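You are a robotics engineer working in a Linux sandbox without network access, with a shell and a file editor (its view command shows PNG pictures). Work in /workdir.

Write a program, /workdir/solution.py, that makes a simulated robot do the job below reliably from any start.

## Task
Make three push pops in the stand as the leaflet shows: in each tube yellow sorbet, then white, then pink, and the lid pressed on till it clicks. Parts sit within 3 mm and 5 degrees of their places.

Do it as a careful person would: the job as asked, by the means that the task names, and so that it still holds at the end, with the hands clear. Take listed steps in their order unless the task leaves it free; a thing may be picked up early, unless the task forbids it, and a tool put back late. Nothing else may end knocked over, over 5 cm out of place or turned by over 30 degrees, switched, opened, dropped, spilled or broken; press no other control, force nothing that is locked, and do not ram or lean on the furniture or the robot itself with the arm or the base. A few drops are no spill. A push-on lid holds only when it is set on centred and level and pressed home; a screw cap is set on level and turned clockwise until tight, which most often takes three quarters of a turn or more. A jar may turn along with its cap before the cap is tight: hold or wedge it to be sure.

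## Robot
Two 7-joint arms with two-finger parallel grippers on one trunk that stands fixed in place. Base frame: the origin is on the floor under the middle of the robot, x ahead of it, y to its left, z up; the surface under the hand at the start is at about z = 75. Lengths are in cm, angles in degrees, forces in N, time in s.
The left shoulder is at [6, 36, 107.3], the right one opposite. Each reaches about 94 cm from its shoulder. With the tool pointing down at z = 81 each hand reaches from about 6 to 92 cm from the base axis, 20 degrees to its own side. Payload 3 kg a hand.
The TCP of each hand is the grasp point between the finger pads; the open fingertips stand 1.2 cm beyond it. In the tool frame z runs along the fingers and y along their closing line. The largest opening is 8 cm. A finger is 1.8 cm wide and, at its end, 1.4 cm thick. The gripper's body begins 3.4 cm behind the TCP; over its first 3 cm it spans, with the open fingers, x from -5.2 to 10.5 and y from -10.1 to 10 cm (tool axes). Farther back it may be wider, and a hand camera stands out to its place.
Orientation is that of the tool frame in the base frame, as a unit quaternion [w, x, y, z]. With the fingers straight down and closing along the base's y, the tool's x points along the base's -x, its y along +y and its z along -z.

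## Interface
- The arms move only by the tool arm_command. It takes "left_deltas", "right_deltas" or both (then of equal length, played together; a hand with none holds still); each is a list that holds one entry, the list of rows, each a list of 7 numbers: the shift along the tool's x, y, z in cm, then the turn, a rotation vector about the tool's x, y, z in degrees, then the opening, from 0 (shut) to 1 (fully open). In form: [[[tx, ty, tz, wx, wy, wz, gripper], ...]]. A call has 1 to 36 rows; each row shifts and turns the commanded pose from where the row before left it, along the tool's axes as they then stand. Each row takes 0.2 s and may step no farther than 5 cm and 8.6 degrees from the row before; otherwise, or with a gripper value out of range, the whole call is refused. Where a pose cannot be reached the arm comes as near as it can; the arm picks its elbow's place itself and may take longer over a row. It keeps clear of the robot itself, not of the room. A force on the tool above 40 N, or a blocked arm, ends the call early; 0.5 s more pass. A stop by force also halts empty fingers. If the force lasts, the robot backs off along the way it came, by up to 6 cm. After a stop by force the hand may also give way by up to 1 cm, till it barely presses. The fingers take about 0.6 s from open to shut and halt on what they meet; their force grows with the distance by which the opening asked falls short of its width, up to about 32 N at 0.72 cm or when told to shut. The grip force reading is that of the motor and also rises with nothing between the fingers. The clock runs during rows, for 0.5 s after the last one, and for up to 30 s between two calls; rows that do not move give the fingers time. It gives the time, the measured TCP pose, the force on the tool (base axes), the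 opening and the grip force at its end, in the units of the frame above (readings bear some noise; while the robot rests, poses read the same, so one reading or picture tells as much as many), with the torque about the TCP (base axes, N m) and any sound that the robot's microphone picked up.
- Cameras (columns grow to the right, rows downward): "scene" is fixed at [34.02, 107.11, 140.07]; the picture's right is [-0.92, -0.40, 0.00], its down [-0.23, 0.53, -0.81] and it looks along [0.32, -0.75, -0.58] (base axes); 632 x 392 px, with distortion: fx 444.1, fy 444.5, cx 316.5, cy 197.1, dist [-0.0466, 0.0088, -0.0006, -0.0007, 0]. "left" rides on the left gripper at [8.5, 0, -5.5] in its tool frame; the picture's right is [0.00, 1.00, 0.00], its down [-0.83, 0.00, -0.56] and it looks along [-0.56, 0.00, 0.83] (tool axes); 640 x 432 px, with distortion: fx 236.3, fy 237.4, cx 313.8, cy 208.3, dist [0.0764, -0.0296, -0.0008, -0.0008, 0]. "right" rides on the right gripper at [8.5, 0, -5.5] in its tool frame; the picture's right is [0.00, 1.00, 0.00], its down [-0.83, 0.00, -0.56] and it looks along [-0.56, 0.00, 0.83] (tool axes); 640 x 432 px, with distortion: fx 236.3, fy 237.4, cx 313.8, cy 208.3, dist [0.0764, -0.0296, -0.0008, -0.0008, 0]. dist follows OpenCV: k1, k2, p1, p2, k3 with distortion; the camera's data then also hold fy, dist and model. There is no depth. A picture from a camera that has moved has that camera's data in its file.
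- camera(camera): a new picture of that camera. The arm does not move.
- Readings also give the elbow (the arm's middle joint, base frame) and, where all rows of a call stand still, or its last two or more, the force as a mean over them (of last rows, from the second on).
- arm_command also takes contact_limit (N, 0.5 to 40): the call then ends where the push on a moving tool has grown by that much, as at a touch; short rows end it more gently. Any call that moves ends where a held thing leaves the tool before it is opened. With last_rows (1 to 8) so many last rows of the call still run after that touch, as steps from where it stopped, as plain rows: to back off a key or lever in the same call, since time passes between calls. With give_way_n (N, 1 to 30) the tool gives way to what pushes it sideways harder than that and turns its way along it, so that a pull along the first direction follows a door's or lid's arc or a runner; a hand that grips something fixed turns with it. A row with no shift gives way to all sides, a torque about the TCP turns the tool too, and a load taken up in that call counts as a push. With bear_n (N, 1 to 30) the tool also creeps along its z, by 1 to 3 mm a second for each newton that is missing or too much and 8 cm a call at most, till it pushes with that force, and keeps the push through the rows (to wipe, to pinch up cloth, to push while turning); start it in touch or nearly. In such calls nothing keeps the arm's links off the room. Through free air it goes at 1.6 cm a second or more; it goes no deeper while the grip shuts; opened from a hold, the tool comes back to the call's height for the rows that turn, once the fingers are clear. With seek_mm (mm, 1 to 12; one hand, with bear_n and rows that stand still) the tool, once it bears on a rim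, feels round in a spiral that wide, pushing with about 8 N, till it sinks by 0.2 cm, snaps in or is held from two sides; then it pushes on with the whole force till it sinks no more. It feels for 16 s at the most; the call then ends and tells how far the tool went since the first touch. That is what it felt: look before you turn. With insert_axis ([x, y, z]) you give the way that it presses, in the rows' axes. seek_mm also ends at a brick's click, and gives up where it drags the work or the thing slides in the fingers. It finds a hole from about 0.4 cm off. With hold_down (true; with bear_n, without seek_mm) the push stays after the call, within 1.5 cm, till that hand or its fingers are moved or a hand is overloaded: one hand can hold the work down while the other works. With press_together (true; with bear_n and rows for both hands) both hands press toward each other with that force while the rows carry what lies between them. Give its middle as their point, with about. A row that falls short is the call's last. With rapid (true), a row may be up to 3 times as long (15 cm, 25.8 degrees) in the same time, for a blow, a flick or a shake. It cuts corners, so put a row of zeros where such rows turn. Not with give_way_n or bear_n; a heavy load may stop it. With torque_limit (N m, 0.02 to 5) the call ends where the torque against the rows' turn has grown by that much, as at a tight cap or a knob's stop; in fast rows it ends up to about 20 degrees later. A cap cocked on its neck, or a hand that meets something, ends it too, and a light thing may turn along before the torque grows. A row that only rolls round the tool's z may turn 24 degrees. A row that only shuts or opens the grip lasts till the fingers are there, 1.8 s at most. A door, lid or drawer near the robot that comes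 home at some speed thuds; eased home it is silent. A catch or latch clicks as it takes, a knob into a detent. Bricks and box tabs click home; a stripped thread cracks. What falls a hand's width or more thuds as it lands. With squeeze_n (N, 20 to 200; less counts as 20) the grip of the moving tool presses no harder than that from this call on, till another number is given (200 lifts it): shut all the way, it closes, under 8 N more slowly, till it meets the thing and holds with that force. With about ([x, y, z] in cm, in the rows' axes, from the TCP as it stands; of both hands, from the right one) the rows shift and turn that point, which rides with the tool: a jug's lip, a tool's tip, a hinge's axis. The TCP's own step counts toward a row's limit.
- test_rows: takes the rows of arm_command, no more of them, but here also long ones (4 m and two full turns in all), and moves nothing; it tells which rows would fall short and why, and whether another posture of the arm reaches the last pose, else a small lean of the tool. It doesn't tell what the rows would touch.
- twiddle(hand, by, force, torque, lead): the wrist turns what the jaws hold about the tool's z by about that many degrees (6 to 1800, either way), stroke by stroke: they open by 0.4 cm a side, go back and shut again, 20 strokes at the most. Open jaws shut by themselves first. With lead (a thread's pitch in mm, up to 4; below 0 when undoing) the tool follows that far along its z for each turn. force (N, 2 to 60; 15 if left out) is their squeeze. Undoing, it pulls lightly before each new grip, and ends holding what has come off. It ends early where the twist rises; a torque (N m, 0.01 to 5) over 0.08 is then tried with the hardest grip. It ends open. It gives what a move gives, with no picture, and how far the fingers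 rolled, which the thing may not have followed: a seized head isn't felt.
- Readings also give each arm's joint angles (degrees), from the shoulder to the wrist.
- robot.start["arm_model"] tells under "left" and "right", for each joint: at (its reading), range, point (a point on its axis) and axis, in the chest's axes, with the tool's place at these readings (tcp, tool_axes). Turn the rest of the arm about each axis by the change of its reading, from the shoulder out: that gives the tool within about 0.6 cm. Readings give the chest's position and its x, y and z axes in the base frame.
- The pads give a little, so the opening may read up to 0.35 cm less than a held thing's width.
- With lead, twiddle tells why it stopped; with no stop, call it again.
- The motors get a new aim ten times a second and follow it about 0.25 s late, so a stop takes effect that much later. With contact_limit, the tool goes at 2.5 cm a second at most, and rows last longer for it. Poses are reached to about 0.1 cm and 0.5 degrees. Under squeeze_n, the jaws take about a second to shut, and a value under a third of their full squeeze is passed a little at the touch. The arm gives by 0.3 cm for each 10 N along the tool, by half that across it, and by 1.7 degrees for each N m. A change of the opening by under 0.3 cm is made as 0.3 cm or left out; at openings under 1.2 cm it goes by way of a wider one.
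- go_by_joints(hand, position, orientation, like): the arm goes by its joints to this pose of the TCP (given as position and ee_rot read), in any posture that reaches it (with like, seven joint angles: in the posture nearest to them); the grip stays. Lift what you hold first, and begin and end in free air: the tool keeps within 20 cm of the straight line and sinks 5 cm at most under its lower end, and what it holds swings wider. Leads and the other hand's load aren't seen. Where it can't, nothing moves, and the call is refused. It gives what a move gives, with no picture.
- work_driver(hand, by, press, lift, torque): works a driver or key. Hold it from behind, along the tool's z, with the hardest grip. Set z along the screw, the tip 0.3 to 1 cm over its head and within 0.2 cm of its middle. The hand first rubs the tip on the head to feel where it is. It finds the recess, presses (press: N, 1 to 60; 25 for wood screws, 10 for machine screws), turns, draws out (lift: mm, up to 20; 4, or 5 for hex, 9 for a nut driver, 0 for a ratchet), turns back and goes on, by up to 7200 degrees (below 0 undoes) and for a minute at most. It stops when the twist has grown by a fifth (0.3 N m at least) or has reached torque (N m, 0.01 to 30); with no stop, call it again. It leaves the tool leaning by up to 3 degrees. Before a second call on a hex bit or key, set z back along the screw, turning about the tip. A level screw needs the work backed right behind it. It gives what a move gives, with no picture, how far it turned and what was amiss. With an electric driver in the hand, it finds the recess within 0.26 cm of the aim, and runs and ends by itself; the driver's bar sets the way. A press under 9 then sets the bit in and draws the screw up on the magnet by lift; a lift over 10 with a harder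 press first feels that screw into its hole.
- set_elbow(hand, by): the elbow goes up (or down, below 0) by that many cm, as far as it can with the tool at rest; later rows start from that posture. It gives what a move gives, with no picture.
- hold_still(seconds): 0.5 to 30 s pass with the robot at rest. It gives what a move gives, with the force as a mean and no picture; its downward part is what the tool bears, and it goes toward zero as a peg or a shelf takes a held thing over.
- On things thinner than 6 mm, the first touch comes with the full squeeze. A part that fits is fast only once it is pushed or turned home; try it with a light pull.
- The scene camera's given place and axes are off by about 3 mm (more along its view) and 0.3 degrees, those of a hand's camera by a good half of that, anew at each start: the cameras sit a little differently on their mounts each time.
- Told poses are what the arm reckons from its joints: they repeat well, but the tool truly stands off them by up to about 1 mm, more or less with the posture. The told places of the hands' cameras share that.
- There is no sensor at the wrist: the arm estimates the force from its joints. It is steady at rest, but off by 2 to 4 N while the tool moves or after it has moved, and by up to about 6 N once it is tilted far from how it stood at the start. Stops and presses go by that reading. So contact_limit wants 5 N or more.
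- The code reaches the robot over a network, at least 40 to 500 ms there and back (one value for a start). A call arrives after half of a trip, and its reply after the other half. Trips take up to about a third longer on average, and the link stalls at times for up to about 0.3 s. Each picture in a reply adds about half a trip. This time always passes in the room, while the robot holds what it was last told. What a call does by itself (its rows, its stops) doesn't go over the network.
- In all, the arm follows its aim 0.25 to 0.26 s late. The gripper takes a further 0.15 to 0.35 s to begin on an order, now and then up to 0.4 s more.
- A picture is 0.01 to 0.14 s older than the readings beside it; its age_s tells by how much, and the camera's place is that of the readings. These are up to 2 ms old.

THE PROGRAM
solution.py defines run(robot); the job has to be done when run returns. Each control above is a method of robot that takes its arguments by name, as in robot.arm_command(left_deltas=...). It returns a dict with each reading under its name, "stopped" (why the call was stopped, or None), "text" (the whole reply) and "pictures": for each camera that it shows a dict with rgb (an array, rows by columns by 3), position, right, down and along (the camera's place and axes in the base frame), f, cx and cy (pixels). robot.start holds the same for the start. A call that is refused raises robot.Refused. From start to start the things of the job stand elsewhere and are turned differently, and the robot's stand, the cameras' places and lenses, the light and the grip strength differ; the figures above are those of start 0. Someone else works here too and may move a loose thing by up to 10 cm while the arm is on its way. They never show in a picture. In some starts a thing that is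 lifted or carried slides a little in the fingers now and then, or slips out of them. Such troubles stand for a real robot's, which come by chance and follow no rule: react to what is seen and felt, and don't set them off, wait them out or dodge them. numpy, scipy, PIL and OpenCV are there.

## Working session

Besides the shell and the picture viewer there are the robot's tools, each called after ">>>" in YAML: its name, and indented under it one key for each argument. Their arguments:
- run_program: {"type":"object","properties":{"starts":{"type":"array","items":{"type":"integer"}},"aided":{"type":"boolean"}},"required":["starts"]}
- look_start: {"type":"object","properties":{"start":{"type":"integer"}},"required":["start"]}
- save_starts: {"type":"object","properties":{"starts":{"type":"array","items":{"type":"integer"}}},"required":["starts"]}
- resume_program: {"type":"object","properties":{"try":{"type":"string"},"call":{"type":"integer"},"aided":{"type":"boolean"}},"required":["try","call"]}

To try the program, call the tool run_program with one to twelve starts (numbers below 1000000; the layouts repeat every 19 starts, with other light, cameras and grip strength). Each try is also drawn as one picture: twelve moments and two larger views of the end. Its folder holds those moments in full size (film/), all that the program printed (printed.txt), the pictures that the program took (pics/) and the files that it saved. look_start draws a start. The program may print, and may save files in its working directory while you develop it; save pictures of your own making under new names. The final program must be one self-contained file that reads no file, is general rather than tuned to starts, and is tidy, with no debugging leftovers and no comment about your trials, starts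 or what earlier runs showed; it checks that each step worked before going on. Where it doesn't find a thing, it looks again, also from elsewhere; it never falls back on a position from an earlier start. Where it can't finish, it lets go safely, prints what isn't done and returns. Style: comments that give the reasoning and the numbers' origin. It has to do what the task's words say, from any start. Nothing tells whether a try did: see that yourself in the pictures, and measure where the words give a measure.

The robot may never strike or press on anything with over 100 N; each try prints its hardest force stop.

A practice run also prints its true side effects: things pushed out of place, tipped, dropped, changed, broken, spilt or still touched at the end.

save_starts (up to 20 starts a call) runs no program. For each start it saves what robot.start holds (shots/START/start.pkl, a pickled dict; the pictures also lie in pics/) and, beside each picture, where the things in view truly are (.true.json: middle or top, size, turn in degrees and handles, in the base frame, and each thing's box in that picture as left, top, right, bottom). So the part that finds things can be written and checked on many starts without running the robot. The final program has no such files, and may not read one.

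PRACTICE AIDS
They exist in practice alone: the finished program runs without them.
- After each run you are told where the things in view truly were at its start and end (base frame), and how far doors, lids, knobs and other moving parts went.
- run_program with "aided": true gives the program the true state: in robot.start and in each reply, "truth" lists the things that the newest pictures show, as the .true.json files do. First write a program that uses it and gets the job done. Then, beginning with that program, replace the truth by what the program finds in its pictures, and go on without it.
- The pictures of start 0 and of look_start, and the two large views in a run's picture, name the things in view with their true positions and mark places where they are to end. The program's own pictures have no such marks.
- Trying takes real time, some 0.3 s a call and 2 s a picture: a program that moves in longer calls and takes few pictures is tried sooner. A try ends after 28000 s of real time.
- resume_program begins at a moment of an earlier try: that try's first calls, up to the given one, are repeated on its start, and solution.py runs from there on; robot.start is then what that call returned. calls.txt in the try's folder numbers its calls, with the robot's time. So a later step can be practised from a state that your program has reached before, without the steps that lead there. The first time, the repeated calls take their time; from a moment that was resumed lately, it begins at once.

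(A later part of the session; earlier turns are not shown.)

```bash
cd /workdir; ls; wc -l src/*; cat src/p0_head.py; cat src/p1_view.py
```

```text
build.sh
dev
pics
runs
shots
solution.py
src
src_old
src_v2
src_v3
start0
truth.py
view
  174 src/p0_head.py
  269 src/p1_view.py
  332 src/p2_find.py
  297 src/p3_move.py
  451 src/p4_job.py
 1523 total
"""Make three push pops: tubes into the stand, then yellow, white and pink sorbet, then the lids.

Lengths are in cm, angles in degrees, forces in N. The sizes of the parts and of the hand were
measured from close-up pictures. Where things lie comes only from the hand cameras, at run time.
"""
import heapq
from contextlib import suppress
from dataclasses import dataclass, replace
from functools import cached_property
from itertools import combinations

import cv2
import numpy as np
from scipy import ndimage
from scipy.spatial.transform import Rotation

# ---------------------------------------------------------------------------------------------
# The parts
# ---------------------------------------------------------------------------------------------
TABLE = 75.0
UP = np.array([0.0, 0.0, 1.0])

# The stand as boxes (low and high corner) about the middle of its top face: base, end walls, plate.
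STAND_TOP = TABLE + 7.8
STAND_BOXES = np.array([[[-11.5, -5.5, -7.8], [11.5, 5.5, -4.8]],
                        [[-11.3, -3.0, -4.8], [-10.1, 3.0, -1.0]],
                        [[10.1, -3.0, -4.8], [11.3, 3.0, -1.0]],
                        [[-11.5, -4.0, -1.0], [11.5, 4.0, 0.0]]])
HOLE_PITCH, HOLE_RADIUS = 7.5, 0.46

# A tube is a white stick under a clear cup. Its origin is the middle of the cup's underside, and
# its axis points to the mouth. A profile lists (height, radius) of a turned shape.
STICK, STICK_RADIUS, CUP, TUBE_RADIUS = 6.8, 0.4, 7.4, 2.36
PISTON_TOP, PISTON_RADIUS = 0.5, 2.19  # the white disc in the cup that the sorbet rests on
STICK_PROFILE = ((-STICK, 0.13), (-STICK + 0.5, STICK_RADIUS), (0.0, STICK_RADIUS))
CUP_PROFILE = ((0.0, TUBE_RADIUS), (CUP, TUBE_RADIUS))
MOUTH = STAND_TOP + CUP

LEAFLET_WIDTH, LEAFLET_HEIGHT, LEAFLET_LEAN = 42.0, 30.0, 30.0


@dataclass(frozen=True)
class Kind:
    """A kind of part. The origin of a disc (a sorbet round or a lid) is the middle of its underside."""
    name: str
    colour: str
    profile: tuple
    lift: float                       # the rack or the tray may hold it this much above the table
    seat: float                       # the height of its origin when it is in its place
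    opening: float                    # the jaws pass it at this opening and still miss its neighbours

    @property
    def height(self):
        return self.profile[-1][0]

    @property
    def radius(self):
        return max(radius for _, radius in self.profile)

    @property
    def rests_at(self):
        """The height of a loose part's origin, to within half its lift. Tubes lie on their sides."""
        return TABLE + self.lift / 2 + (self.radius if self is TUBE else 0.0)


ROUND = 2.15                          # the thickness of a sorbet round
ROUND_PROFILE = ((0.0, 1.9), (0.2, 2.1), (ROUND - 0.2, 2.1), (ROUND, 1.9))
LID_PROFILE = ((0.0, 2.65), (1.2, 2.65), (1.3, 2.55))
TUBE = Kind("tube", "white", STICK_PROFILE + CUP_PROFILE, lift=0.6, seat=STAND_TOP, opening=5.8)
SORBETS = tuple(Kind(colour + " sorbet", colour, ROUND_PROFILE, lift=0.4,
                     seat=STAND_TOP + PISTON_TOP + layer * ROUND, opening=5.6)
                for layer, colour in enumerate(("yellow", "white", "pink")))
LID = Kind("lid", "teal", LID_PROFILE, lift=0.0, seat=MOUTH - 1.1, opening=7.0)
KINDS = (TUBE, *SORBETS, LID)         # in the leaflet's order

# Hues as (log red/green, log blue/green) once the grey table is balanced to zero. Such ratios
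# hardly change between light and shade. "white" takes in all greys; brightness tells them apart.
HUES = {"white": (0.02, -0.03), "wood": (0.23, -0.34), "yellow": (0.2, -0.9),
        "pink": (0.8, 0.28), "teal": (-0.75, 0.0)}


# ---------------------------------------------------------------------------------------------
# Geometry
# ---------------------------------------------------------------------------------------------
def unit(v):
    return v / np.maximum(np.linalg.norm(v, axis=-1, keepdims=True), 1e-9)


def turn(axis, angle):
    return Rotation.from_rotvec(np.multiply(axis, angle), degrees=True).as_matrix()


def heading(yaw):
    return np.array([np.cos(np.radians(yaw)), np.sin(np.radians(yaw)), 0.0])


def bearing(v):
    return np.degrees(np.arctan2(v[1], v[0]))


def wrap(angle):
    return (angle + 180.0) % 360.0 - 180.0


def at_height(point, z):
    return np.array([point[0], point[1], z])


def apart(a, b):
    """Distance between two points as seen from above."""
    return float(np.hypot(a[0] - b[0], a[1] - b[1]))


def attitude(yaw, lean, roll=0.0):
    """Tool axes. With all angles 0 the fingers point down and the camera is on the robot's side.
    Lean swings the fingers away from the camera's side; roll tips their closing line."""
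    return Rotation.from_euler("ZYX", [yaw, -lean, roll], degrees=True).as_matrix() * [-1, 1, -1]


def corners(low, high):
    return np.array([[x, y, z] for x in (low[0], high[0]) for y in (low[1], high[1])
                     for z in (low[2], high[2])], float)


def grid(low, high, step):
    """Points of a regular grid that spans a box, its faces included."""
    spans = [np.linspace(a, b, int(np.ceil(abs(b - a) / step)) + 1) for a, b in zip(low, high)]
    return np.stack(np.meshgrid(*spans, indexing="ij"), -1)


def box_distance(points, origin, axes, low, high):
    """Signed distance of points from a box that is given in a frame of its own."""
    local = (points - origin) @ axes
    return beyond(np.maximum(np.subtract(low, local), np.subtract(local, high)))


def cylinder_distance(points, origin, axis, radius, length):
    along = (points - origin) @ axis
    across = np.linalg.norm(points - origin - along[..., None] * axis, axis=-1)
    return beyond(np.stack([across - radius, np.maximum(-along, along - length)], -1))


def beyond(excess):
    return np.linalg.norm(np.maximum(excess, 0), axis=-1) + np.minimum(excess.max(-1), 0)


# ---------------------------------------------------------------------------------------------
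# The hand, in the tool frame
# ---------------------------------------------------------------------------------------------
MAX_OPENING, FINGERTIP, FINGER_HALF_WIDTH = 8.0, 1.2, 0.9
# Sections of a finger: z, and its inner and outer face beyond half the opening.
FINGER = ((FINGERTIP, 0.0, 1.4), (-0.6, 0.0, 1.4), (-0.9, 0.5, 1.65), (-2.3, 0.9, 2.6), (-3.4, 1.0, 2.8))
HAND_BOXES = (((-2.6, -10.2, -11.0), (2.6, 10.2, -3.4)),      # body
              ((-5.7, -1.8, -8.3), (-2.6, 1.8, -4.3)),        # the box on its back
              ((2.6, -1.5, -8.5), (8.8, 1.5, -4.5)),          # camera and bracket
              ((8.8, -1.5, -8.5), (10.6, 1.5, -6.0)),
              ((-4.5, -9.5, -14.0), (4.5, 9.5, -11.0)),       # flange with its knob
              ((-6.0, -6.0, -28.0), (6.0, 6.0, -14.0)))       # wrist
HAND_POINTS = np.concatenate([grid(low, high, 2.0).reshape(-1, 3) for low, high in HAND_BOXES])


def finger_pieces(opening):
    """Corners of the convex pieces that make up the two fingers."""
    return [np.array([[x, side * (opening / 2 + y), z] for z, *faces in pair for y in faces
                      for x in (-FINGER_HALF_WIDTH, 0.0, FINGER_HALF_WIDTH)])
            for pair in zip(FINGER, FINGER[1:]) for side in (1, -1)]


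def fingertip_drop(lean):
    """How far the lowest corner of a fingertip hangs below the TCP."""
    cos, sin, _ = heading(abs(lean))
    return FINGERTIP * cos + FINGER_HALF_WIDTH * sin


# ---------------------------------------------------------------------------------------------
# Pictures
# ---------------------------------------------------------------------------------------------
class View:
    """One picture of a hand camera, with the geometry that is needed to measure in it."""

    HAND_ROW = 398                    # the gripper's body fills the picture below this row

    def __init__(self, picture, tcp, tool_axes, opening, mount):
        self.picture, self.tcp, self.tool_axes = picture, tcp, tool_axes
        self.remount(mount)
        self.rgb = cv2.GaussianBlur(picture["rgb"].astype(np.float32), (0, 0), 0.7)
        logs = np.log(self.rgb + 8)   # the offset keeps grain in dark spots from reading as hue
        self.shade = logs[..., 1]
        hue = logs[..., [0, 2]] - logs[..., [1]]
        grey = (np.linalg.norm(hue, axis=-1) < 0.3) & (self.rgb[..., 1] > 50)
        self.hue = hue - (np.median(hue[grey], axis=0) if grey.any() else 0)
        self.hue = np.ascontiguousarray(self.hue, np.float32)
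        self.open = np.ones(self.shade.shape, np.uint8)
        self.open[self.HAND_ROW:] = 0
        self.open[:3], self.open[:, :3], self.open[:, -3:] = 0, 0, 0
        for piece in finger_pieces(opening):
            self.hide(tcp + piece @ tool_axes.T)

    def remount(self, mount):
        """Correct the camera's told place by a shift and a turn, both along its own axes."""
        told = np.array([self.picture[key] for key in ("right", "down", "along")], float)
        self.eye = np.array(self.picture["position"]) + mount[:3] @ told
        self.axes = turn(mount[3:], 1.0) @ told

    def project(self, points):
        """Pixels of points, by OpenCV's lens model. What is far outside the view goes to -1000."""
        lens = self.picture
        k1, k2, p1, p2, k3 = lens["dist"]
        local = (points - self.eye) @ self.axes.T
        depth = np.maximum(local[..., 2], 1e-6)
        x, y = local[..., 0] / depth, local[..., 1] / depth
        r2 = x * x + y * y
        scale = 1 + r2 * (k1 + r2 * (k2 + r2 * k3))
        u = (x * scale + 2 * p1 * x * y + p2 * (r2 + 2 * x * x)) * lens["f"] + lens["cx"]
        v = (y * scale + p1 * (r2 + 2 * y * y) + 2 * p2 * x * y) * lens["fy"] + lens["cy"]
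        return np.where((r2 < 2.6)[..., None], np.stack([u, v], -1), -1000.0)

    def hide(self, points):
        """Leave out the part of the picture that a convex thing with these corners covers."""
        pixels = self.project(points)
        pixels = pixels[pixels[:, 0] > -1000]
        if len(pixels) > 2:
            hull = cv2.convexHull(np.round(pixels).astype(np.int32))
            cv2.fillConvexPoly(self.open, hull, 0)
            cv2.polylines(self.open, [hull], True, 0, 5)

    @staticmethod
    def read(image, pixels, blend=cv2.INTER_LINEAR):
        """Values of an image at an array of pixels with one or two leading axes."""
        if pixels.size == 0:
            return np.zeros(pixels.shape[:-1] + image.shape[2:], image.dtype)
        sheet = pixels.reshape(len(pixels), -1, 2).astype(np.float32)
        return cv2.remap(image, sheet, None, blend).reshape(pixels.shape[:-1] + image.shape[2:])

    def sees(self, pixels):
        return self.read(self.open, pixels, cv2.INTER_NEAREST) > 0

    def shows(self, colour, pixels):
        """Where the hue is nearer to this colour's than to any other."""
        gaps = np.linalg.norm(self.read(self.hue, pixels)[..., None, :] - list(HUES.values()), axis=-1)
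        return (gaps.argmin(-1) == list(HUES).index(colour)) & self.sees(pixels)

    def share(self, colour, points):
        """The share of those points in sight that show the colour; 0 if most are out of sight."""
        pixels = self.project(points)
        seen = self.sees(pixels)
        return self.shows(colour, pixels).sum() / seen.sum() if seen.mean() > 0.4 else 0.0

    def normals(self, points, tangents):
        pixels = self.project(points)
        along = unit(self.project(points + 0.01 * tangents) - pixels)
        return pixels, along[..., ::-1] * [1, -1]

    def contrast(self, pixels, normals):
        """Change of colour across a would-be edge, in grey levels a pixel."""
        step = self.read(self.rgb, pixels + 0.75 * normals) - self.read(self.rgb, pixels - 0.75 * normals)
        return np.linalg.norm(step, axis=-1) / (1.5 * np.sqrt(3))

    def nearest_edges(self, pixels, normals, reach):
        """For each pixel: how far along its normal the likeliest edge lies, and how sure that is."""
        offsets = np.arange(-reach - 0.5, reach + 0.6, 0.5)
        across = normals[:, None]
        profile = self.contrast(pixels[:, None] + offsets[:, None] * across, across)
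        before, middle, after = profile[:, :-2], profile[:, 1:-1], profile[:, 2:]
        peaks = middle * ((middle >= before) & (middle > after))
        best = (peaks * np.exp(-0.5 * (offsets[1:-1] / reach) ** 2)).argmax(1)
        pick = np.arange(len(best)), best
        bend = np.minimum(before[pick] - 2 * middle[pick] + after[pick], -1e-6)
        between = np.clip(0.5 * (before[pick] - after[pick]) / bend, -0.5, 0.5)
        return offsets[1:-1][best] + 0.5 * between, sureness(peaks[pick])


def sureness(contrast):
    """0 to 1. Grain gives about 1 grey level a pixel, the faintest true edges about 3."""
    return contrast ** 2 / (contrast ** 2 + 9.0)


# ---------------------------------------------------------------------------------------------
# Outlines: the edges of a thing as (points, tangents, which of them the camera can see)
# ---------------------------------------------------------------------------------------------
def join(parts):
    return tuple(np.concatenate(column) for column in zip(*parts))


def only(condition, outline):
    return outline[0], outline[1], outline[2] & condition


def line(a, b, count, visible=True):
    points = a + np.linspace(0.08, 0.92, count)[:, None] * (b - a)
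    return points, np.tile(unit(b - a), (count, 1)), np.full(count, visible)


def spokes(axis, count):
    """Unit vectors evenly round an axis."""
    first = unit(np.cross(axis, [0.6, 0.0, 0.8] if abs(axis[2]) < 0.5 else [1.0, 0.0, 0.0]))
    angles = np.linspace(0, 2 * np.pi, count, endpoint=False)[:, None]
    return np.cos(angles) * first + np.sin(angles) * np.cross(axis, first)


def disc_points(centre, axis, radius):
    rings = [centre + share * radius * spokes(axis, 16) for share in (0.3, 0.65, 1.0)]
    return np.concatenate(rings)


def turned_points(profile, origin, axis):
    return np.concatenate([origin + h * axis + r * spokes(axis, 20) for h, r in profile])


def turned_outline(profile, origin, axis, eye, count=40):
    """The silhouette of a convex turned shape: its circles where they part a face that is turned to
    the eye from one that is not, and the two flanks of its straight parts."""
    out = spokes(axis, count)
    bands = list(zip(profile, profile[1:]))
    faces = [-axis] + [(h1 - h0) * out + (r0 - r1) * axis for (h0, r0), (h1, r1) in bands] + [axis]
    parts = []
    for i, (h, r) in enumerate(profile):
        points = origin + h * axis + r * out
        facing = [((eye - points) * face).sum(-1) > 0 for face in faces[i:i + 2]]
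        parts.append((points, np.cross(axis, out), facing[0] != facing[1]))
    toward = eye - origin - ((eye - origin) @ axis) * axis
    for (h0, r0), (h1, r1) in bands:
        if r0 == r1:
            cos = min(r0 / np.linalg.norm(toward), 1.0)
            for sin in np.sqrt(1 - cos * cos) * np.array([1, -1]):
                flank = origin + r0 * (cos * unit(toward) + sin * np.cross(axis, unit(toward)))
                parts.append(line(flank + h0 * axis, flank + h1 * axis, int(3 * (h1 - h0)) + 1, cos < 1))
    return join(parts)


def tube_outline(origin, axis, eye):
    points, tangents, visible = turned_outline(STICK_PROFILE, origin, axis, eye, count=10)
    # The cup's white floor hides the stick's root from the mouth's side.
    rise, root = (eye - origin) @ axis, (points - origin) @ axis
    crossing = points + (eye - points) * (root / np.minimum(root - rise, -1e-6))[:, None]
    visible &= (rise < 0) | (np.linalg.norm(crossing - origin, axis=-1) > TUBE_RADIUS + 0.1)
    mouth = turned_outline(CUP_PROFILE[1:], origin, axis, eye, count=32)
    # From the mouth's side the flanks are faint, and the piston hides the far half of the floor's rim.
    piston = turned_outline(((PISTON_TOP, PISTON_RADIUS),), origin, axis, eye)
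    floor = turned_outline(CUP_PROFILE[:1], origin, axis, eye)
    near = ((eye - floor[0]) * (floor[0] - origin)).sum(-1) > 0
    cup = turned_outline(CUP_PROFILE, origin, axis, eye, count=1)
    return join([(points, tangents, visible), mouth, only(rise > 0, piston),
                 only(near | (rise <= 0), floor), only(rise <= 0, cup)])


def stand_edges():
    """Edges of the stand's base and plate in its own frame: points, tangents, and for each point
    the two faces that meet there, as their outward normals times their widths."""
    parts = []
    for box in STAND_BOXES[[0, 3]]:
        ends, size = corners(*box), box[1] - box[0]
        for a, b in combinations(ends, 2):
            if (a != b).sum() == 1:
                points, tangents, _ = line(a, b, int(np.linalg.norm(b - a) / 0.7) + 1)
                level = np.flatnonzero(a == b)
                faces = np.diag(np.sign(a - box.mean(0)))[level] * size[level[::-1], None]
                parts.append((points, tangents, np.tile(faces, (len(points), 1, 1))))
    return join(parts)


STAND_EDGES = stand_edges()


def stand_outline(centre, yaw, fills, eye, least_face=0.02):
    """The stand's silhouette and its empty holes. fills tells how high the view is blocked over
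    each hole. The two edges of a face that looks under 5 pixels (0.02 rad) wide are easily
    confused, so they are left out."""
    axes = turn(UP, yaw)
    eye = (eye - centre) @ axes
    points, tangents, faces = STAND_EDGES
    rays = np.where(np.abs(eye - points) < 1e-9, 1e-9, eye - points)
    widths = (faces * rays[:, None]).sum(-1) / (rays * rays).sum(-1, keepdims=True)
    visible = (widths.max(1) > least_face) & (widths.min(1) < 0)
    for low, high in STAND_BOXES:     # slab test against the slightly shrunk box
        a, b = (low + 0.02 - points) / rays, (high - 0.02 - points) / rays
        enter, leave = np.minimum(a, b).max(1), np.maximum(a, b).min(1)
        visible &= (enter > leave) | (leave < 0)
    holes = np.outer([-1, 0, 1], [HOLE_PITCH, 0, 0])
    for hole, fill in zip(holes, fills):
        for h in np.arange(fill, 0, -1.0):
            crossing = points + rays * ((h - points[:, 2]) / rays[:, 2])[:, None]
            visible &= np.linalg.norm((crossing - hole)[:, :2], axis=-1) > TUBE_RADIUS + 0.3
    rims = [only(fill == 0, turned_outline(((0.0, HOLE_RADIUS),), hole, UP, eye, count=20))
            for hole, fill in zip(holes, fills)]
    points, tangents, visible = join([(points, tangents, visible), *rims])
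    return centre + points @ axes.T, tangents @ axes.T, visible


# ---------------------------------------------------------------------------------------------
# Fitting outlines to pictures
# ---------------------------------------------------------------------------------------------
def best_shift(view, outline, shifts):
    """Of some shifts of an outline, the one that lays it best on edges, and how well (0 to 1)."""
    points, tangents, visible = outline
    pixels, normals = view.normals(points[visible], tangents[visible])
    if view.sees(pixels).sum() < 12:
        return np.zeros(3), 0.0
    pixels = view.project(points[visible] + shifts[:, None])
    seen = view.sees(pixels)
    merit = (sureness(view.contrast(pixels, normals)) * seen).sum(1)
    merit /= np.maximum(seen.sum(1), 0.7 * seen.sum(1).max())
    return shifts[merit.argmax()], merit.max()


def level_shifts(view, point, reach):
    """Level shifts within reach, about 1.5 pixels apart as seen at that point."""
    step = max(1.5 * np.linalg.norm(point - view.eye) / view.picture["f"], reach / 25)
    return grid((-reach, -reach, 0), (reach, reach, 0), step).reshape(-1, 3)


def fit(views, model, start, prior, spread, reaches=(3.0, 2.0, 1.5, 1.5)):
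    """Adjust a model's numbers till its outline lies on the edges in the pictures.

    model(numbers, view) gives the outline. Each number is drawn to its prior, within about its
    spread. Returns the numbers and the share of the outline in sight that found an edge.
    """
    numbers, prior, spread = (np.array(v, float) for v in (start, prior, spread))
    support = 0.0
    for reach in reaches:
        slopes, gaps, weights = [], [], []
        for view in views:
            nudged = [view.project(model(numbers + 1e-3 * nudge, view)[0]) for nudge in np.eye(len(numbers))]
            points, tangents, visible = model(numbers, view)
            pixels, normals = view.normals(points, tangents)
            use = visible & view.sees(pixels)
            gap, weight = view.nearest_edges(pixels[use], normals[use], reach)
            slopes.append((((np.array(nudged) - pixels) * normals).sum(-1).T / 1e-3)[use])
            gaps.append(gap)
            weights.append(weight)
        slopes, gaps, weights = (np.concatenate(v) for v in (slopes, gaps, weights))
        if len(gaps) < 12:
            return numbers, 0.0
        step = np.zeros(len(numbers))
        for _ in range(4):            # least squares in which stray edges count ever less
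            trust = weights / (1 + ((gaps - slopes @ step) / (0.35 * reach)) ** 2)
            step = np.linalg.solve((slopes.T * trust) @ slopes + np.diag(spread ** -2.0),
                                   (slopes.T * trust) @ gaps + (prior - numbers) / spread ** 2)
        numbers = numbers + step
        support = float(np.mean(weights * (np.abs(gaps - slopes @ step) < 1.0)))
    return numbers, support
```

```bash
cd /workdir; cat src/p2_find.py
```

```text
# ---------------------------------------------------------------------------------------------
# Finding things
# ---------------------------------------------------------------------------------------------
@dataclass(eq=False)
class Part:
    kind: Kind
    origin: np.ndarray
    axis: np.ndarray
    support: float = 1.0              # the share of its outline that was found in the picture

    def outline(self, eye):
        if self.kind is TUBE:
            return tube_outline(self.origin, self.axis, eye)
        return turned_outline(self.kind.profile, self.origin, self.axis, eye, count=60)

    def points(self):
        return turned_points(self.kind.profile, self.origin, self.axis)

    def hide_in(self, view):
        """Leave it out of a picture, band by band, since a tube is not convex."""
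        for band in zip(self.kind.profile, self.kind.profile[1:]):
            view.hide(turned_points(band, self.origin, self.axis))

    def distance(self, points):
        profile = self.kind.profile
        return np.min([cylinder_distance(points, self.origin + h0 * self.axis, self.axis, max(r0, r1), h1 - h0)
                       for (h0, r0), (h1, r1) in zip(profile, profile[1:]) if h1 > h0], axis=0)

    def moved(self, shift, rotation=np.eye(3)):
        """The part turned about the frame's origin and then shifted."""
        return Part(self.kind, rotation @ self.origin + shift, rotation @ self.axis, self.support)


@dataclass(eq=False)
class Stand:
    centre: np.ndarray                # the middle of its top face
    yaw: float
    support: float = 1.0

    def hole(self, index):
        return self.centre + (index - 1) * HOLE_PITCH * heading(self.yaw)


@dataclass(eq=False)
class Leaflet:
    foot: np.ndarray                  # the middle of its lower edge
    yaw: float                        # the way it leans

    def axes(self):
        """Columns: into its back, along its foot, up its face."""
        return turn(UP, self.yaw) @ turn([0, 1, 0], LEAFLET_LEAN)

    def corners(self):
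        half = LEAFLET_WIDTH / 2
        return self.foot + grid((0, -half, 0), (0, half, LEAFLET_HEIGHT), 3).reshape(-1, 3) @ self.axes().T


class Plan:
    """A level square of the room, sampled evenly, so that a shape looks alike all over it."""

    def __init__(self, middle, reach, z, step):
        self.points = grid(at_height(middle, z) - [reach, reach, 0],
                           at_height(middle, z) + [reach, reach, 0], step)[:, :, 0]
        self.step = self.points[1, 0, 0] - self.points[0, 0, 0]

    def mean(self, layer, inside, size, yaw=0.0):
        """Mean of a layer over a shape about each point; inside(along, across) gives the shape."""
        cells = int(size / self.step) + 1
        x, y = np.mgrid[-cells:cells + 1, -cells:cells + 1] * self.step
        cos, sin, _ = heading(yaw)
        kernel = inside(cos * x + sin * y, cos * y - sin * x).astype(np.float32)
        return cv2.filter2D(layer.astype(np.float32), -1, kernel / kernel.sum())

    def peaks(self, score, least, gap, count):
        """Cells of the highest scores, at least a gap apart."""
        score, found = score.copy(), []
        while len(found) < count and score.max() > least:
            found.append(np.unravel_index(score.argmax(), score.shape))
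            score[np.linalg.norm(self.points - self.points[found[-1]], axis=-1) < gap] = -np.inf
        return found


def distinct(parts):
    """Of several sightings of one part, keep the best. A tube goes by the middle of its stick,
    which is also shared by a sighting that has the cup at the wrong end."""
    def mark(part):
        return part.origin + part.axis * part.kind.profile[0][0] / 2

    kept = []
    for part in sorted(parts, key=lambda p: -p.support):
        if all(apart(mark(part), mark(other)) > 3 for other in kept):
            kept.append(part)
    return kept


def measure_disc(view, kind, place, reach):
    """Fit a disc that lies flat within reach of a place; None if there is no such disc. The tray and
    the camera's own error each leave its height open by some 2 mm."""
    def model(numbers, _):
        return Part(kind, numbers, UP).outline(view.eye)

    origin = at_height(place, kind.rests_at)
    shifts = np.concatenate([level_shifts(view, origin, reach) + rise * UP for rise in (-0.4, -0.2, 0, 0.2, 0.4)])
    start = origin + best_shift(view, model(origin, view), shifts)[0]
    found, support = fit([view], model, start, at_height(start, origin[2]), (2, 2, 0.2))
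    face = disc_points(found + kind.height * UP, UP, kind.radius - 0.5)
    if support < 0.5 or view.share(kind.colour, face) < 0.7 or abs(found[2] - origin[2]) > 0.8:
        return None
    return Part(kind, at_height(found, max(found[2], TABLE)), UP, support)


def find_discs(view, kind, middle, reach):
    """The discs of one kind that lie flat within reach of a place."""
    plan = Plan(middle, reach + 4, kind.rests_at + kind.height, 0.25)
    pixels = view.project(plan.points)
    seen, hue = view.sees(pixels), view.shows(kind.colour, pixels)

    def face(layer):
        return plan.mean(layer, lambda x, y: np.hypot(x, y) < kind.radius - 0.3, 3)

    def ring(layer):
        def inside(x, y):
            return np.abs(np.hypot(x, y) - kind.radius - 0.6) < 0.35
        return plan.mean(layer * seen, inside, 4) / np.maximum(plan.mean(seen, inside, 4), 0.1)

    # A coloured disc stands out by its hue, a white one by being about a third brighter.
    layer, least = (view.read(view.shade, pixels), 0.08) if kind.colour == "white" else (hue, 0.4)
    score = np.where(face(hue) > 0.85, face(layer) - ring(layer), 0)
    found = [measure_disc(view, kind, plan.points[cell], 0.8) for cell in plan.peaks(score, least, 3.5, 12)]
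    return distinct(d for d in found if d and apart(d.origin, middle) < reach)


def align_stand(view, stand, fills, reach, swing, **edges):
    """The place within reach, and the turn within swing, that lay the stand's outline best on edges."""
    shifts, tries = level_shifts(view, stand.centre, reach), []
    for yaw in stand.yaw + np.linspace(-swing, swing, 17):
        shift, merit = best_shift(view, stand_outline(stand.centre, yaw, fills, view.eye, **edges), shifts)
        tries.append(Stand(stand.centre + shift, yaw, merit))
    return max(tries, key=lambda s: s.support)


def measure_stand(view, stand, fills):
    """Fit the stand within 1 cm of a place. Its long edges also match when it has been moved along
    them, so its support is that of its long or its short edges, whichever is less."""
    def model(numbers, _):
        return stand_outline(at_height(numbers, STAND_TOP), numbers[2], fills, view.eye)

    stand = align_stand(view, stand, fills, 1.0, 3.0)
    start = (stand.centre[0], stand.centre[1], stand.yaw)
    (*centre, yaw), _ = fit([view], model, start, start, (1, 1, 3), (1.5, 1.5))
    outline = stand_outline(at_height(centre, STAND_TOP), yaw, fills, view.eye, least_face=0.0)
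    long = np.abs(outline[1] @ heading(yaw)) > 0.7
    support = min(best_shift(view, only(edges, outline), np.zeros((1, 3)))[1] for edges in (long, ~long))
    return Stand(at_height(centre, STAND_TOP), yaw, support)


def find_stand(views, middle, fills, last_yaw):
    """Search for the stand as two coloured patches, its base and its plate, that lie one over the
    other in all views. Then settle it on its edges."""
    yaws = last_yaw + np.arange(-90, 90, 5)  # it looks alike from both ends; so the holes keep their numbers
    scores = 0
    for length, width, level in STAND_BOXES[[0, 3], 1]:
        plan = Plan(middle, 45, STAND_TOP + level, 0.5)
        pixels = [view.project(plan.points) for view in views]
        seen = sum(view.sees(p) for view, p in zip(views, pixels))
        grey = sum(view.shows("white", p) for view, p in zip(views, pixels))
        coloured = (seen - grey) / np.maximum(seen, 2)
        scores += np.array([plan.mean(coloured, lambda x, y: (np.abs(x) < length) & (np.abs(y) < width), 13, yaw)
                            for yaw in yaws]) / 2
    found = []
    for cell in plan.peaks(scores.max(0), 0.25, 5, 3):
        guess = Stand(plan.points[cell], yaws[scores[:, cell[0], cell[1]].argmax()])
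        view = max(views, key=lambda v: v.sees(v.project(disc_points(guess.centre, UP, 12))).sum()
                   - np.linalg.norm(v.eye - guess.centre) / 10)
        found.append(measure_stand(view, align_stand(view, guess, fills, 2.5, 8.0, least_face=0.0), fills))
    best = max(found, key=lambda s: s.support, default=None)
    return best if best and best.support > 0.55 else None


def measure_hole(view, centre):
    """Fit an empty hole of the stand within 1.5 cm of a place; None if no dark hole is there."""
    def model(numbers, _):
        return turned_outline(((0.0, HOLE_RADIUS),), at_height(numbers, STAND_TOP), UP, view.eye, count=30)

    start = centre + best_shift(view, model(centre, view), level_shifts(view, centre, 1.5))[0]
    numbers, support = fit([view], model, start[:2], start[:2], (1, 1))
    found = at_height(numbers, STAND_TOP)
    inside, around = (np.median(view.read(view.shade, view.project(found + radius * spokes(UP, 12))))
                      for radius in (0.5 * HOLE_RADIUS, 1.7 * HOLE_RADIUS))
    return found if support > 0.6 and inside < around - 0.3 else None


def stick_shows(view, origin, axis):
    """The share of a stick's length that is grey and brighter than what lies to both its sides."""
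    core = origin - np.linspace(2.0, STICK - 0.6, 12)[:, None] * axis
    aside = 0.85 * unit(np.cross(axis, view.eye - core))
    middle, left, right = (view.read(view.shade, view.project(core + side * aside)) for side in (0, 1, -1))
    return np.mean((middle > np.maximum(left, right) + 0.04) & view.shows("white", view.project(core)))


def measure_tube(view, tube, reach):
    """Fit a tube that lies level near the given place; None if there is no such tube."""
    def model(numbers, _):
        return tube_outline(numbers[:3], heading(numbers[3]), view.eye)

    across = np.cross(UP, tube.axis)
    shifts = level_shifts(view, tube.origin, reach)
    shifts = shifts[np.abs(shifts @ across) < 0.7]
    tries = []
    for yaw in bearing(tube.axis) + np.arange(-6, 6.1, 1.5):
        origin = tube.origin + (heading(yaw) - tube.axis) * STICK / 2  # turned about the stick's middle
        shift, merit = best_shift(view, tube_outline(origin, heading(yaw), view.eye), shifts)
        tries.append((merit, np.append(origin + shift, yaw)))
    start = max(tries, key=lambda t: t[0])[1]
    prior = np.append(at_height(start, TUBE.rests_at), start[3])
    numbers, support = fit([view], model, start, prior, (2, 2, 0.4, 10))
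    found = Part(TUBE, numbers[:3], heading(numbers[3]), support)
    # A stick alone does not tell at which end the cup is.
    cup_in_sight = view.sees(view.project(turned_points(((0.0, 2.0), (2.0, 2.0)), found.origin, found.axis))).mean() > 0.9
    return found if support > 0.45 and cup_in_sight and stick_shows(view, found.origin, found.axis) > 0.7 else None


def find_tubes(view, middle, reach):
    """The lying tubes whose cups begin within reach of a place. The white stick gives them away."""
    plan = Plan(middle, reach + STICK + 2, TUBE.rests_at, 0.2)
    pixels = view.project(plan.points)
    shade, grey = view.read(view.shade, pixels), view.shows("white", pixels)
    yaws = np.arange(0, 180, 7.5)
    scores = []
    for yaw in yaws:
        def strip(layer, side):
            return plan.mean(layer, lambda x, y: (np.abs(x) < 2.2) & (np.abs(y - side) < 0.25), 3, yaw)
        ridge = strip(shade, 0) - np.maximum(strip(shade, 0.95), strip(shade, -0.95))
        scores.append(ridge * (strip(grey, 0) > 0.95))
    scores = np.array(scores)
    found = []
    for cell in plan.peaks(scores.max(0), 0.08, 3.5, 12):
        yaw = yaws[scores[:, cell[0], cell[1]].argmax()]
        for axis in (heading(yaw), -heading(yaw)):
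            found.append(measure_tube(view, Part(TUBE, plan.points[cell] + axis * STICK / 2, axis), 2.0))
    return [t for t in distinct(filter(None, found)) if apart(t.origin, middle) < reach]


def find_parts(view, kind, middle, reach):
    return find_tubes(view, middle, reach) if kind is TUBE else find_discs(view, kind, middle, reach)


def measure_part(view, part, reach):
    return measure_tube(view, part, reach) if part.kind is TUBE else measure_disc(view, part.kind, part.origin, reach)


def measure_held(view, grasp, width):
    """Fit a part between jaws of that width; grasp is the part as it was taken, in the tool frame.
    Flat pads let it slide along them and swing about their closing line, but hardly twist."""
    kind, eye, jaws = grasp.kind, (view.eye - view.tcp) @ view.tool_axes, np.array([0.0, 1.0, 0.0])
    # A round is squashed to the jaws' width plus what the pads give; unheeded, that reads as distance.
    squash = min((width + 0.08) / (2 * kind.radius), 1.0) if kind in SORBETS else 1.0

    def slid(numbers):
        return grasp.moved(numbers[:3], turn(jaws, numbers[3]) @ turn(np.cross(jaws, grasp.axis), numbers[4]))

    def model(numbers, _):
        points, tangents, visible = slid(numbers).outline(eye)
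        return view.tcp + points * [1, numbers[5], 1] @ view.tool_axes.T, tangents @ view.tool_axes.T, visible

    def settle(shifts, swing, twist, spread):
        numbers = np.array([0, 0, 0, swing, twist, squash])
        numbers[:3] = best_shift(view, model(numbers, view), shifts @ view.tool_axes.T)[0] @ view.tool_axes
        numbers, support = fit([view], model, numbers, numbers, spread)
        return replace(slid(numbers), support=support)

    # One picture hardly tells a shift along its rays from a swing, so the fit keeps near the grasp,
    # and a real slide has to explain the picture clearly better.
    twists = (-3.0, -1.5, 0.0, 1.5, 3.0) if kind is TUBE else (0.0,)
    kept = max((settle(np.zeros((1, 3)), 0.0, twist, (0.2, 0.2, 0.03, 0.5, 1.0, 0.01)) for twist in twists),
               key=lambda part: part.support)
    if kept.support > 0.85:
        return kept
    shifts = grid((-1.5, 0, -1.5), (1.5, 0, 1.5), 0.08).reshape(-1, 3)
    tries = [(-0.1 - 0.002 * abs(swing), settle(shifts, swing, 0.0, (0.3, 0.2, 0.3, 3.0, 1.0, 0.01)))
             for swing in np.arange(-60, 61, 5)]
    return max([(0.0, kept), *tries], key=lambda t: t[0] + t[1].support)[1]


def measure_seated(view, kind, hole):
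    """Seen down a hole's axis: how far above its seat a part is, or None if it is not on top there.
    The height shows in how large it looks."""
    def model(numbers, _):
        return Part(kind, numbers, UP).outline(view.eye)

    seat = at_height(hole, kind.seat)
    top = seat + UP * (PISTON_TOP if kind is TUBE else kind.height)
    if view.share(kind.colour, disc_points(top, UP, 1.5)) < 0.6:
        return None
    shifts = grid((-0.3, -0.3, -0.5), (0.3, 0.3, MOUTH - seat[2]), 0.1).reshape(-1, 3)
    start = seat + best_shift(view, model(seat, view), shifts)[0]
    found, support = fit([view], model, start, start, (0.2, 0.2, 0.5))
    return found[2] - seat[2] if support > 0.5 else np.inf


def find_leaflet(views, middle):
    """The leaflet's foot is a long step from the grey table up to white paper, facing the robot."""
    plan = Plan(middle, 45, TABLE, 0.5)
    steps, counts = 0, 0
    for view in views:
        before, behind = (view.project(plan.points + [dx, 0, 0]) for dx in (-0.5, 0.5))
        seen = view.sees(before) & view.sees(behind)
        step = np.clip(view.read(view.shade, behind) - view.read(view.shade, before), -0.15, 0.15)
        steps += step * (view.shows("white", before) & view.shows("white", behind))
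        counts += seen
    steps /= np.maximum(counts, 1)
    yaws = np.arange(-20, 20.1, 1)
    scores = np.array([plan.mean(steps, lambda x, y: (np.abs(x) < 0.5) & (np.abs(y) < LEAFLET_WIDTH / 2), 22, yaw)
                       for yaw in yaws])
    scores *= (plan.points[..., 0] > middle[0]) & (np.abs(plan.points[..., 1] - middle[1]) < 20)
    for cell in plan.peaks(scores.max(0), 0.06, 1, 1):
        return Leaflet(plan.points[cell], yaws[scores[:, cell[0], cell[1]].argmax()])
    return None


def bare_table(views, plan):
    """For each point of a plan, the radius of plain table round it: grey and without edges in
    at least one view, which sees past whatever hides it in the others."""
    bare = np.zeros(plan.points.shape[:2], bool)
    for view in views:
        pixels = view.project(plan.points)
        shade = ndimage.gaussian_filter(view.read(view.shade, pixels), 0.7)
        slope = np.hypot(*np.gradient(shade, plan.step))
        bare |= ndimage.binary_erosion(view.shows("white", pixels) & (slope < 0.06))
    return ndimage.distance_transform_edt(np.pad(bare, 1))[1:-1, 1:-1] * plan.step
```

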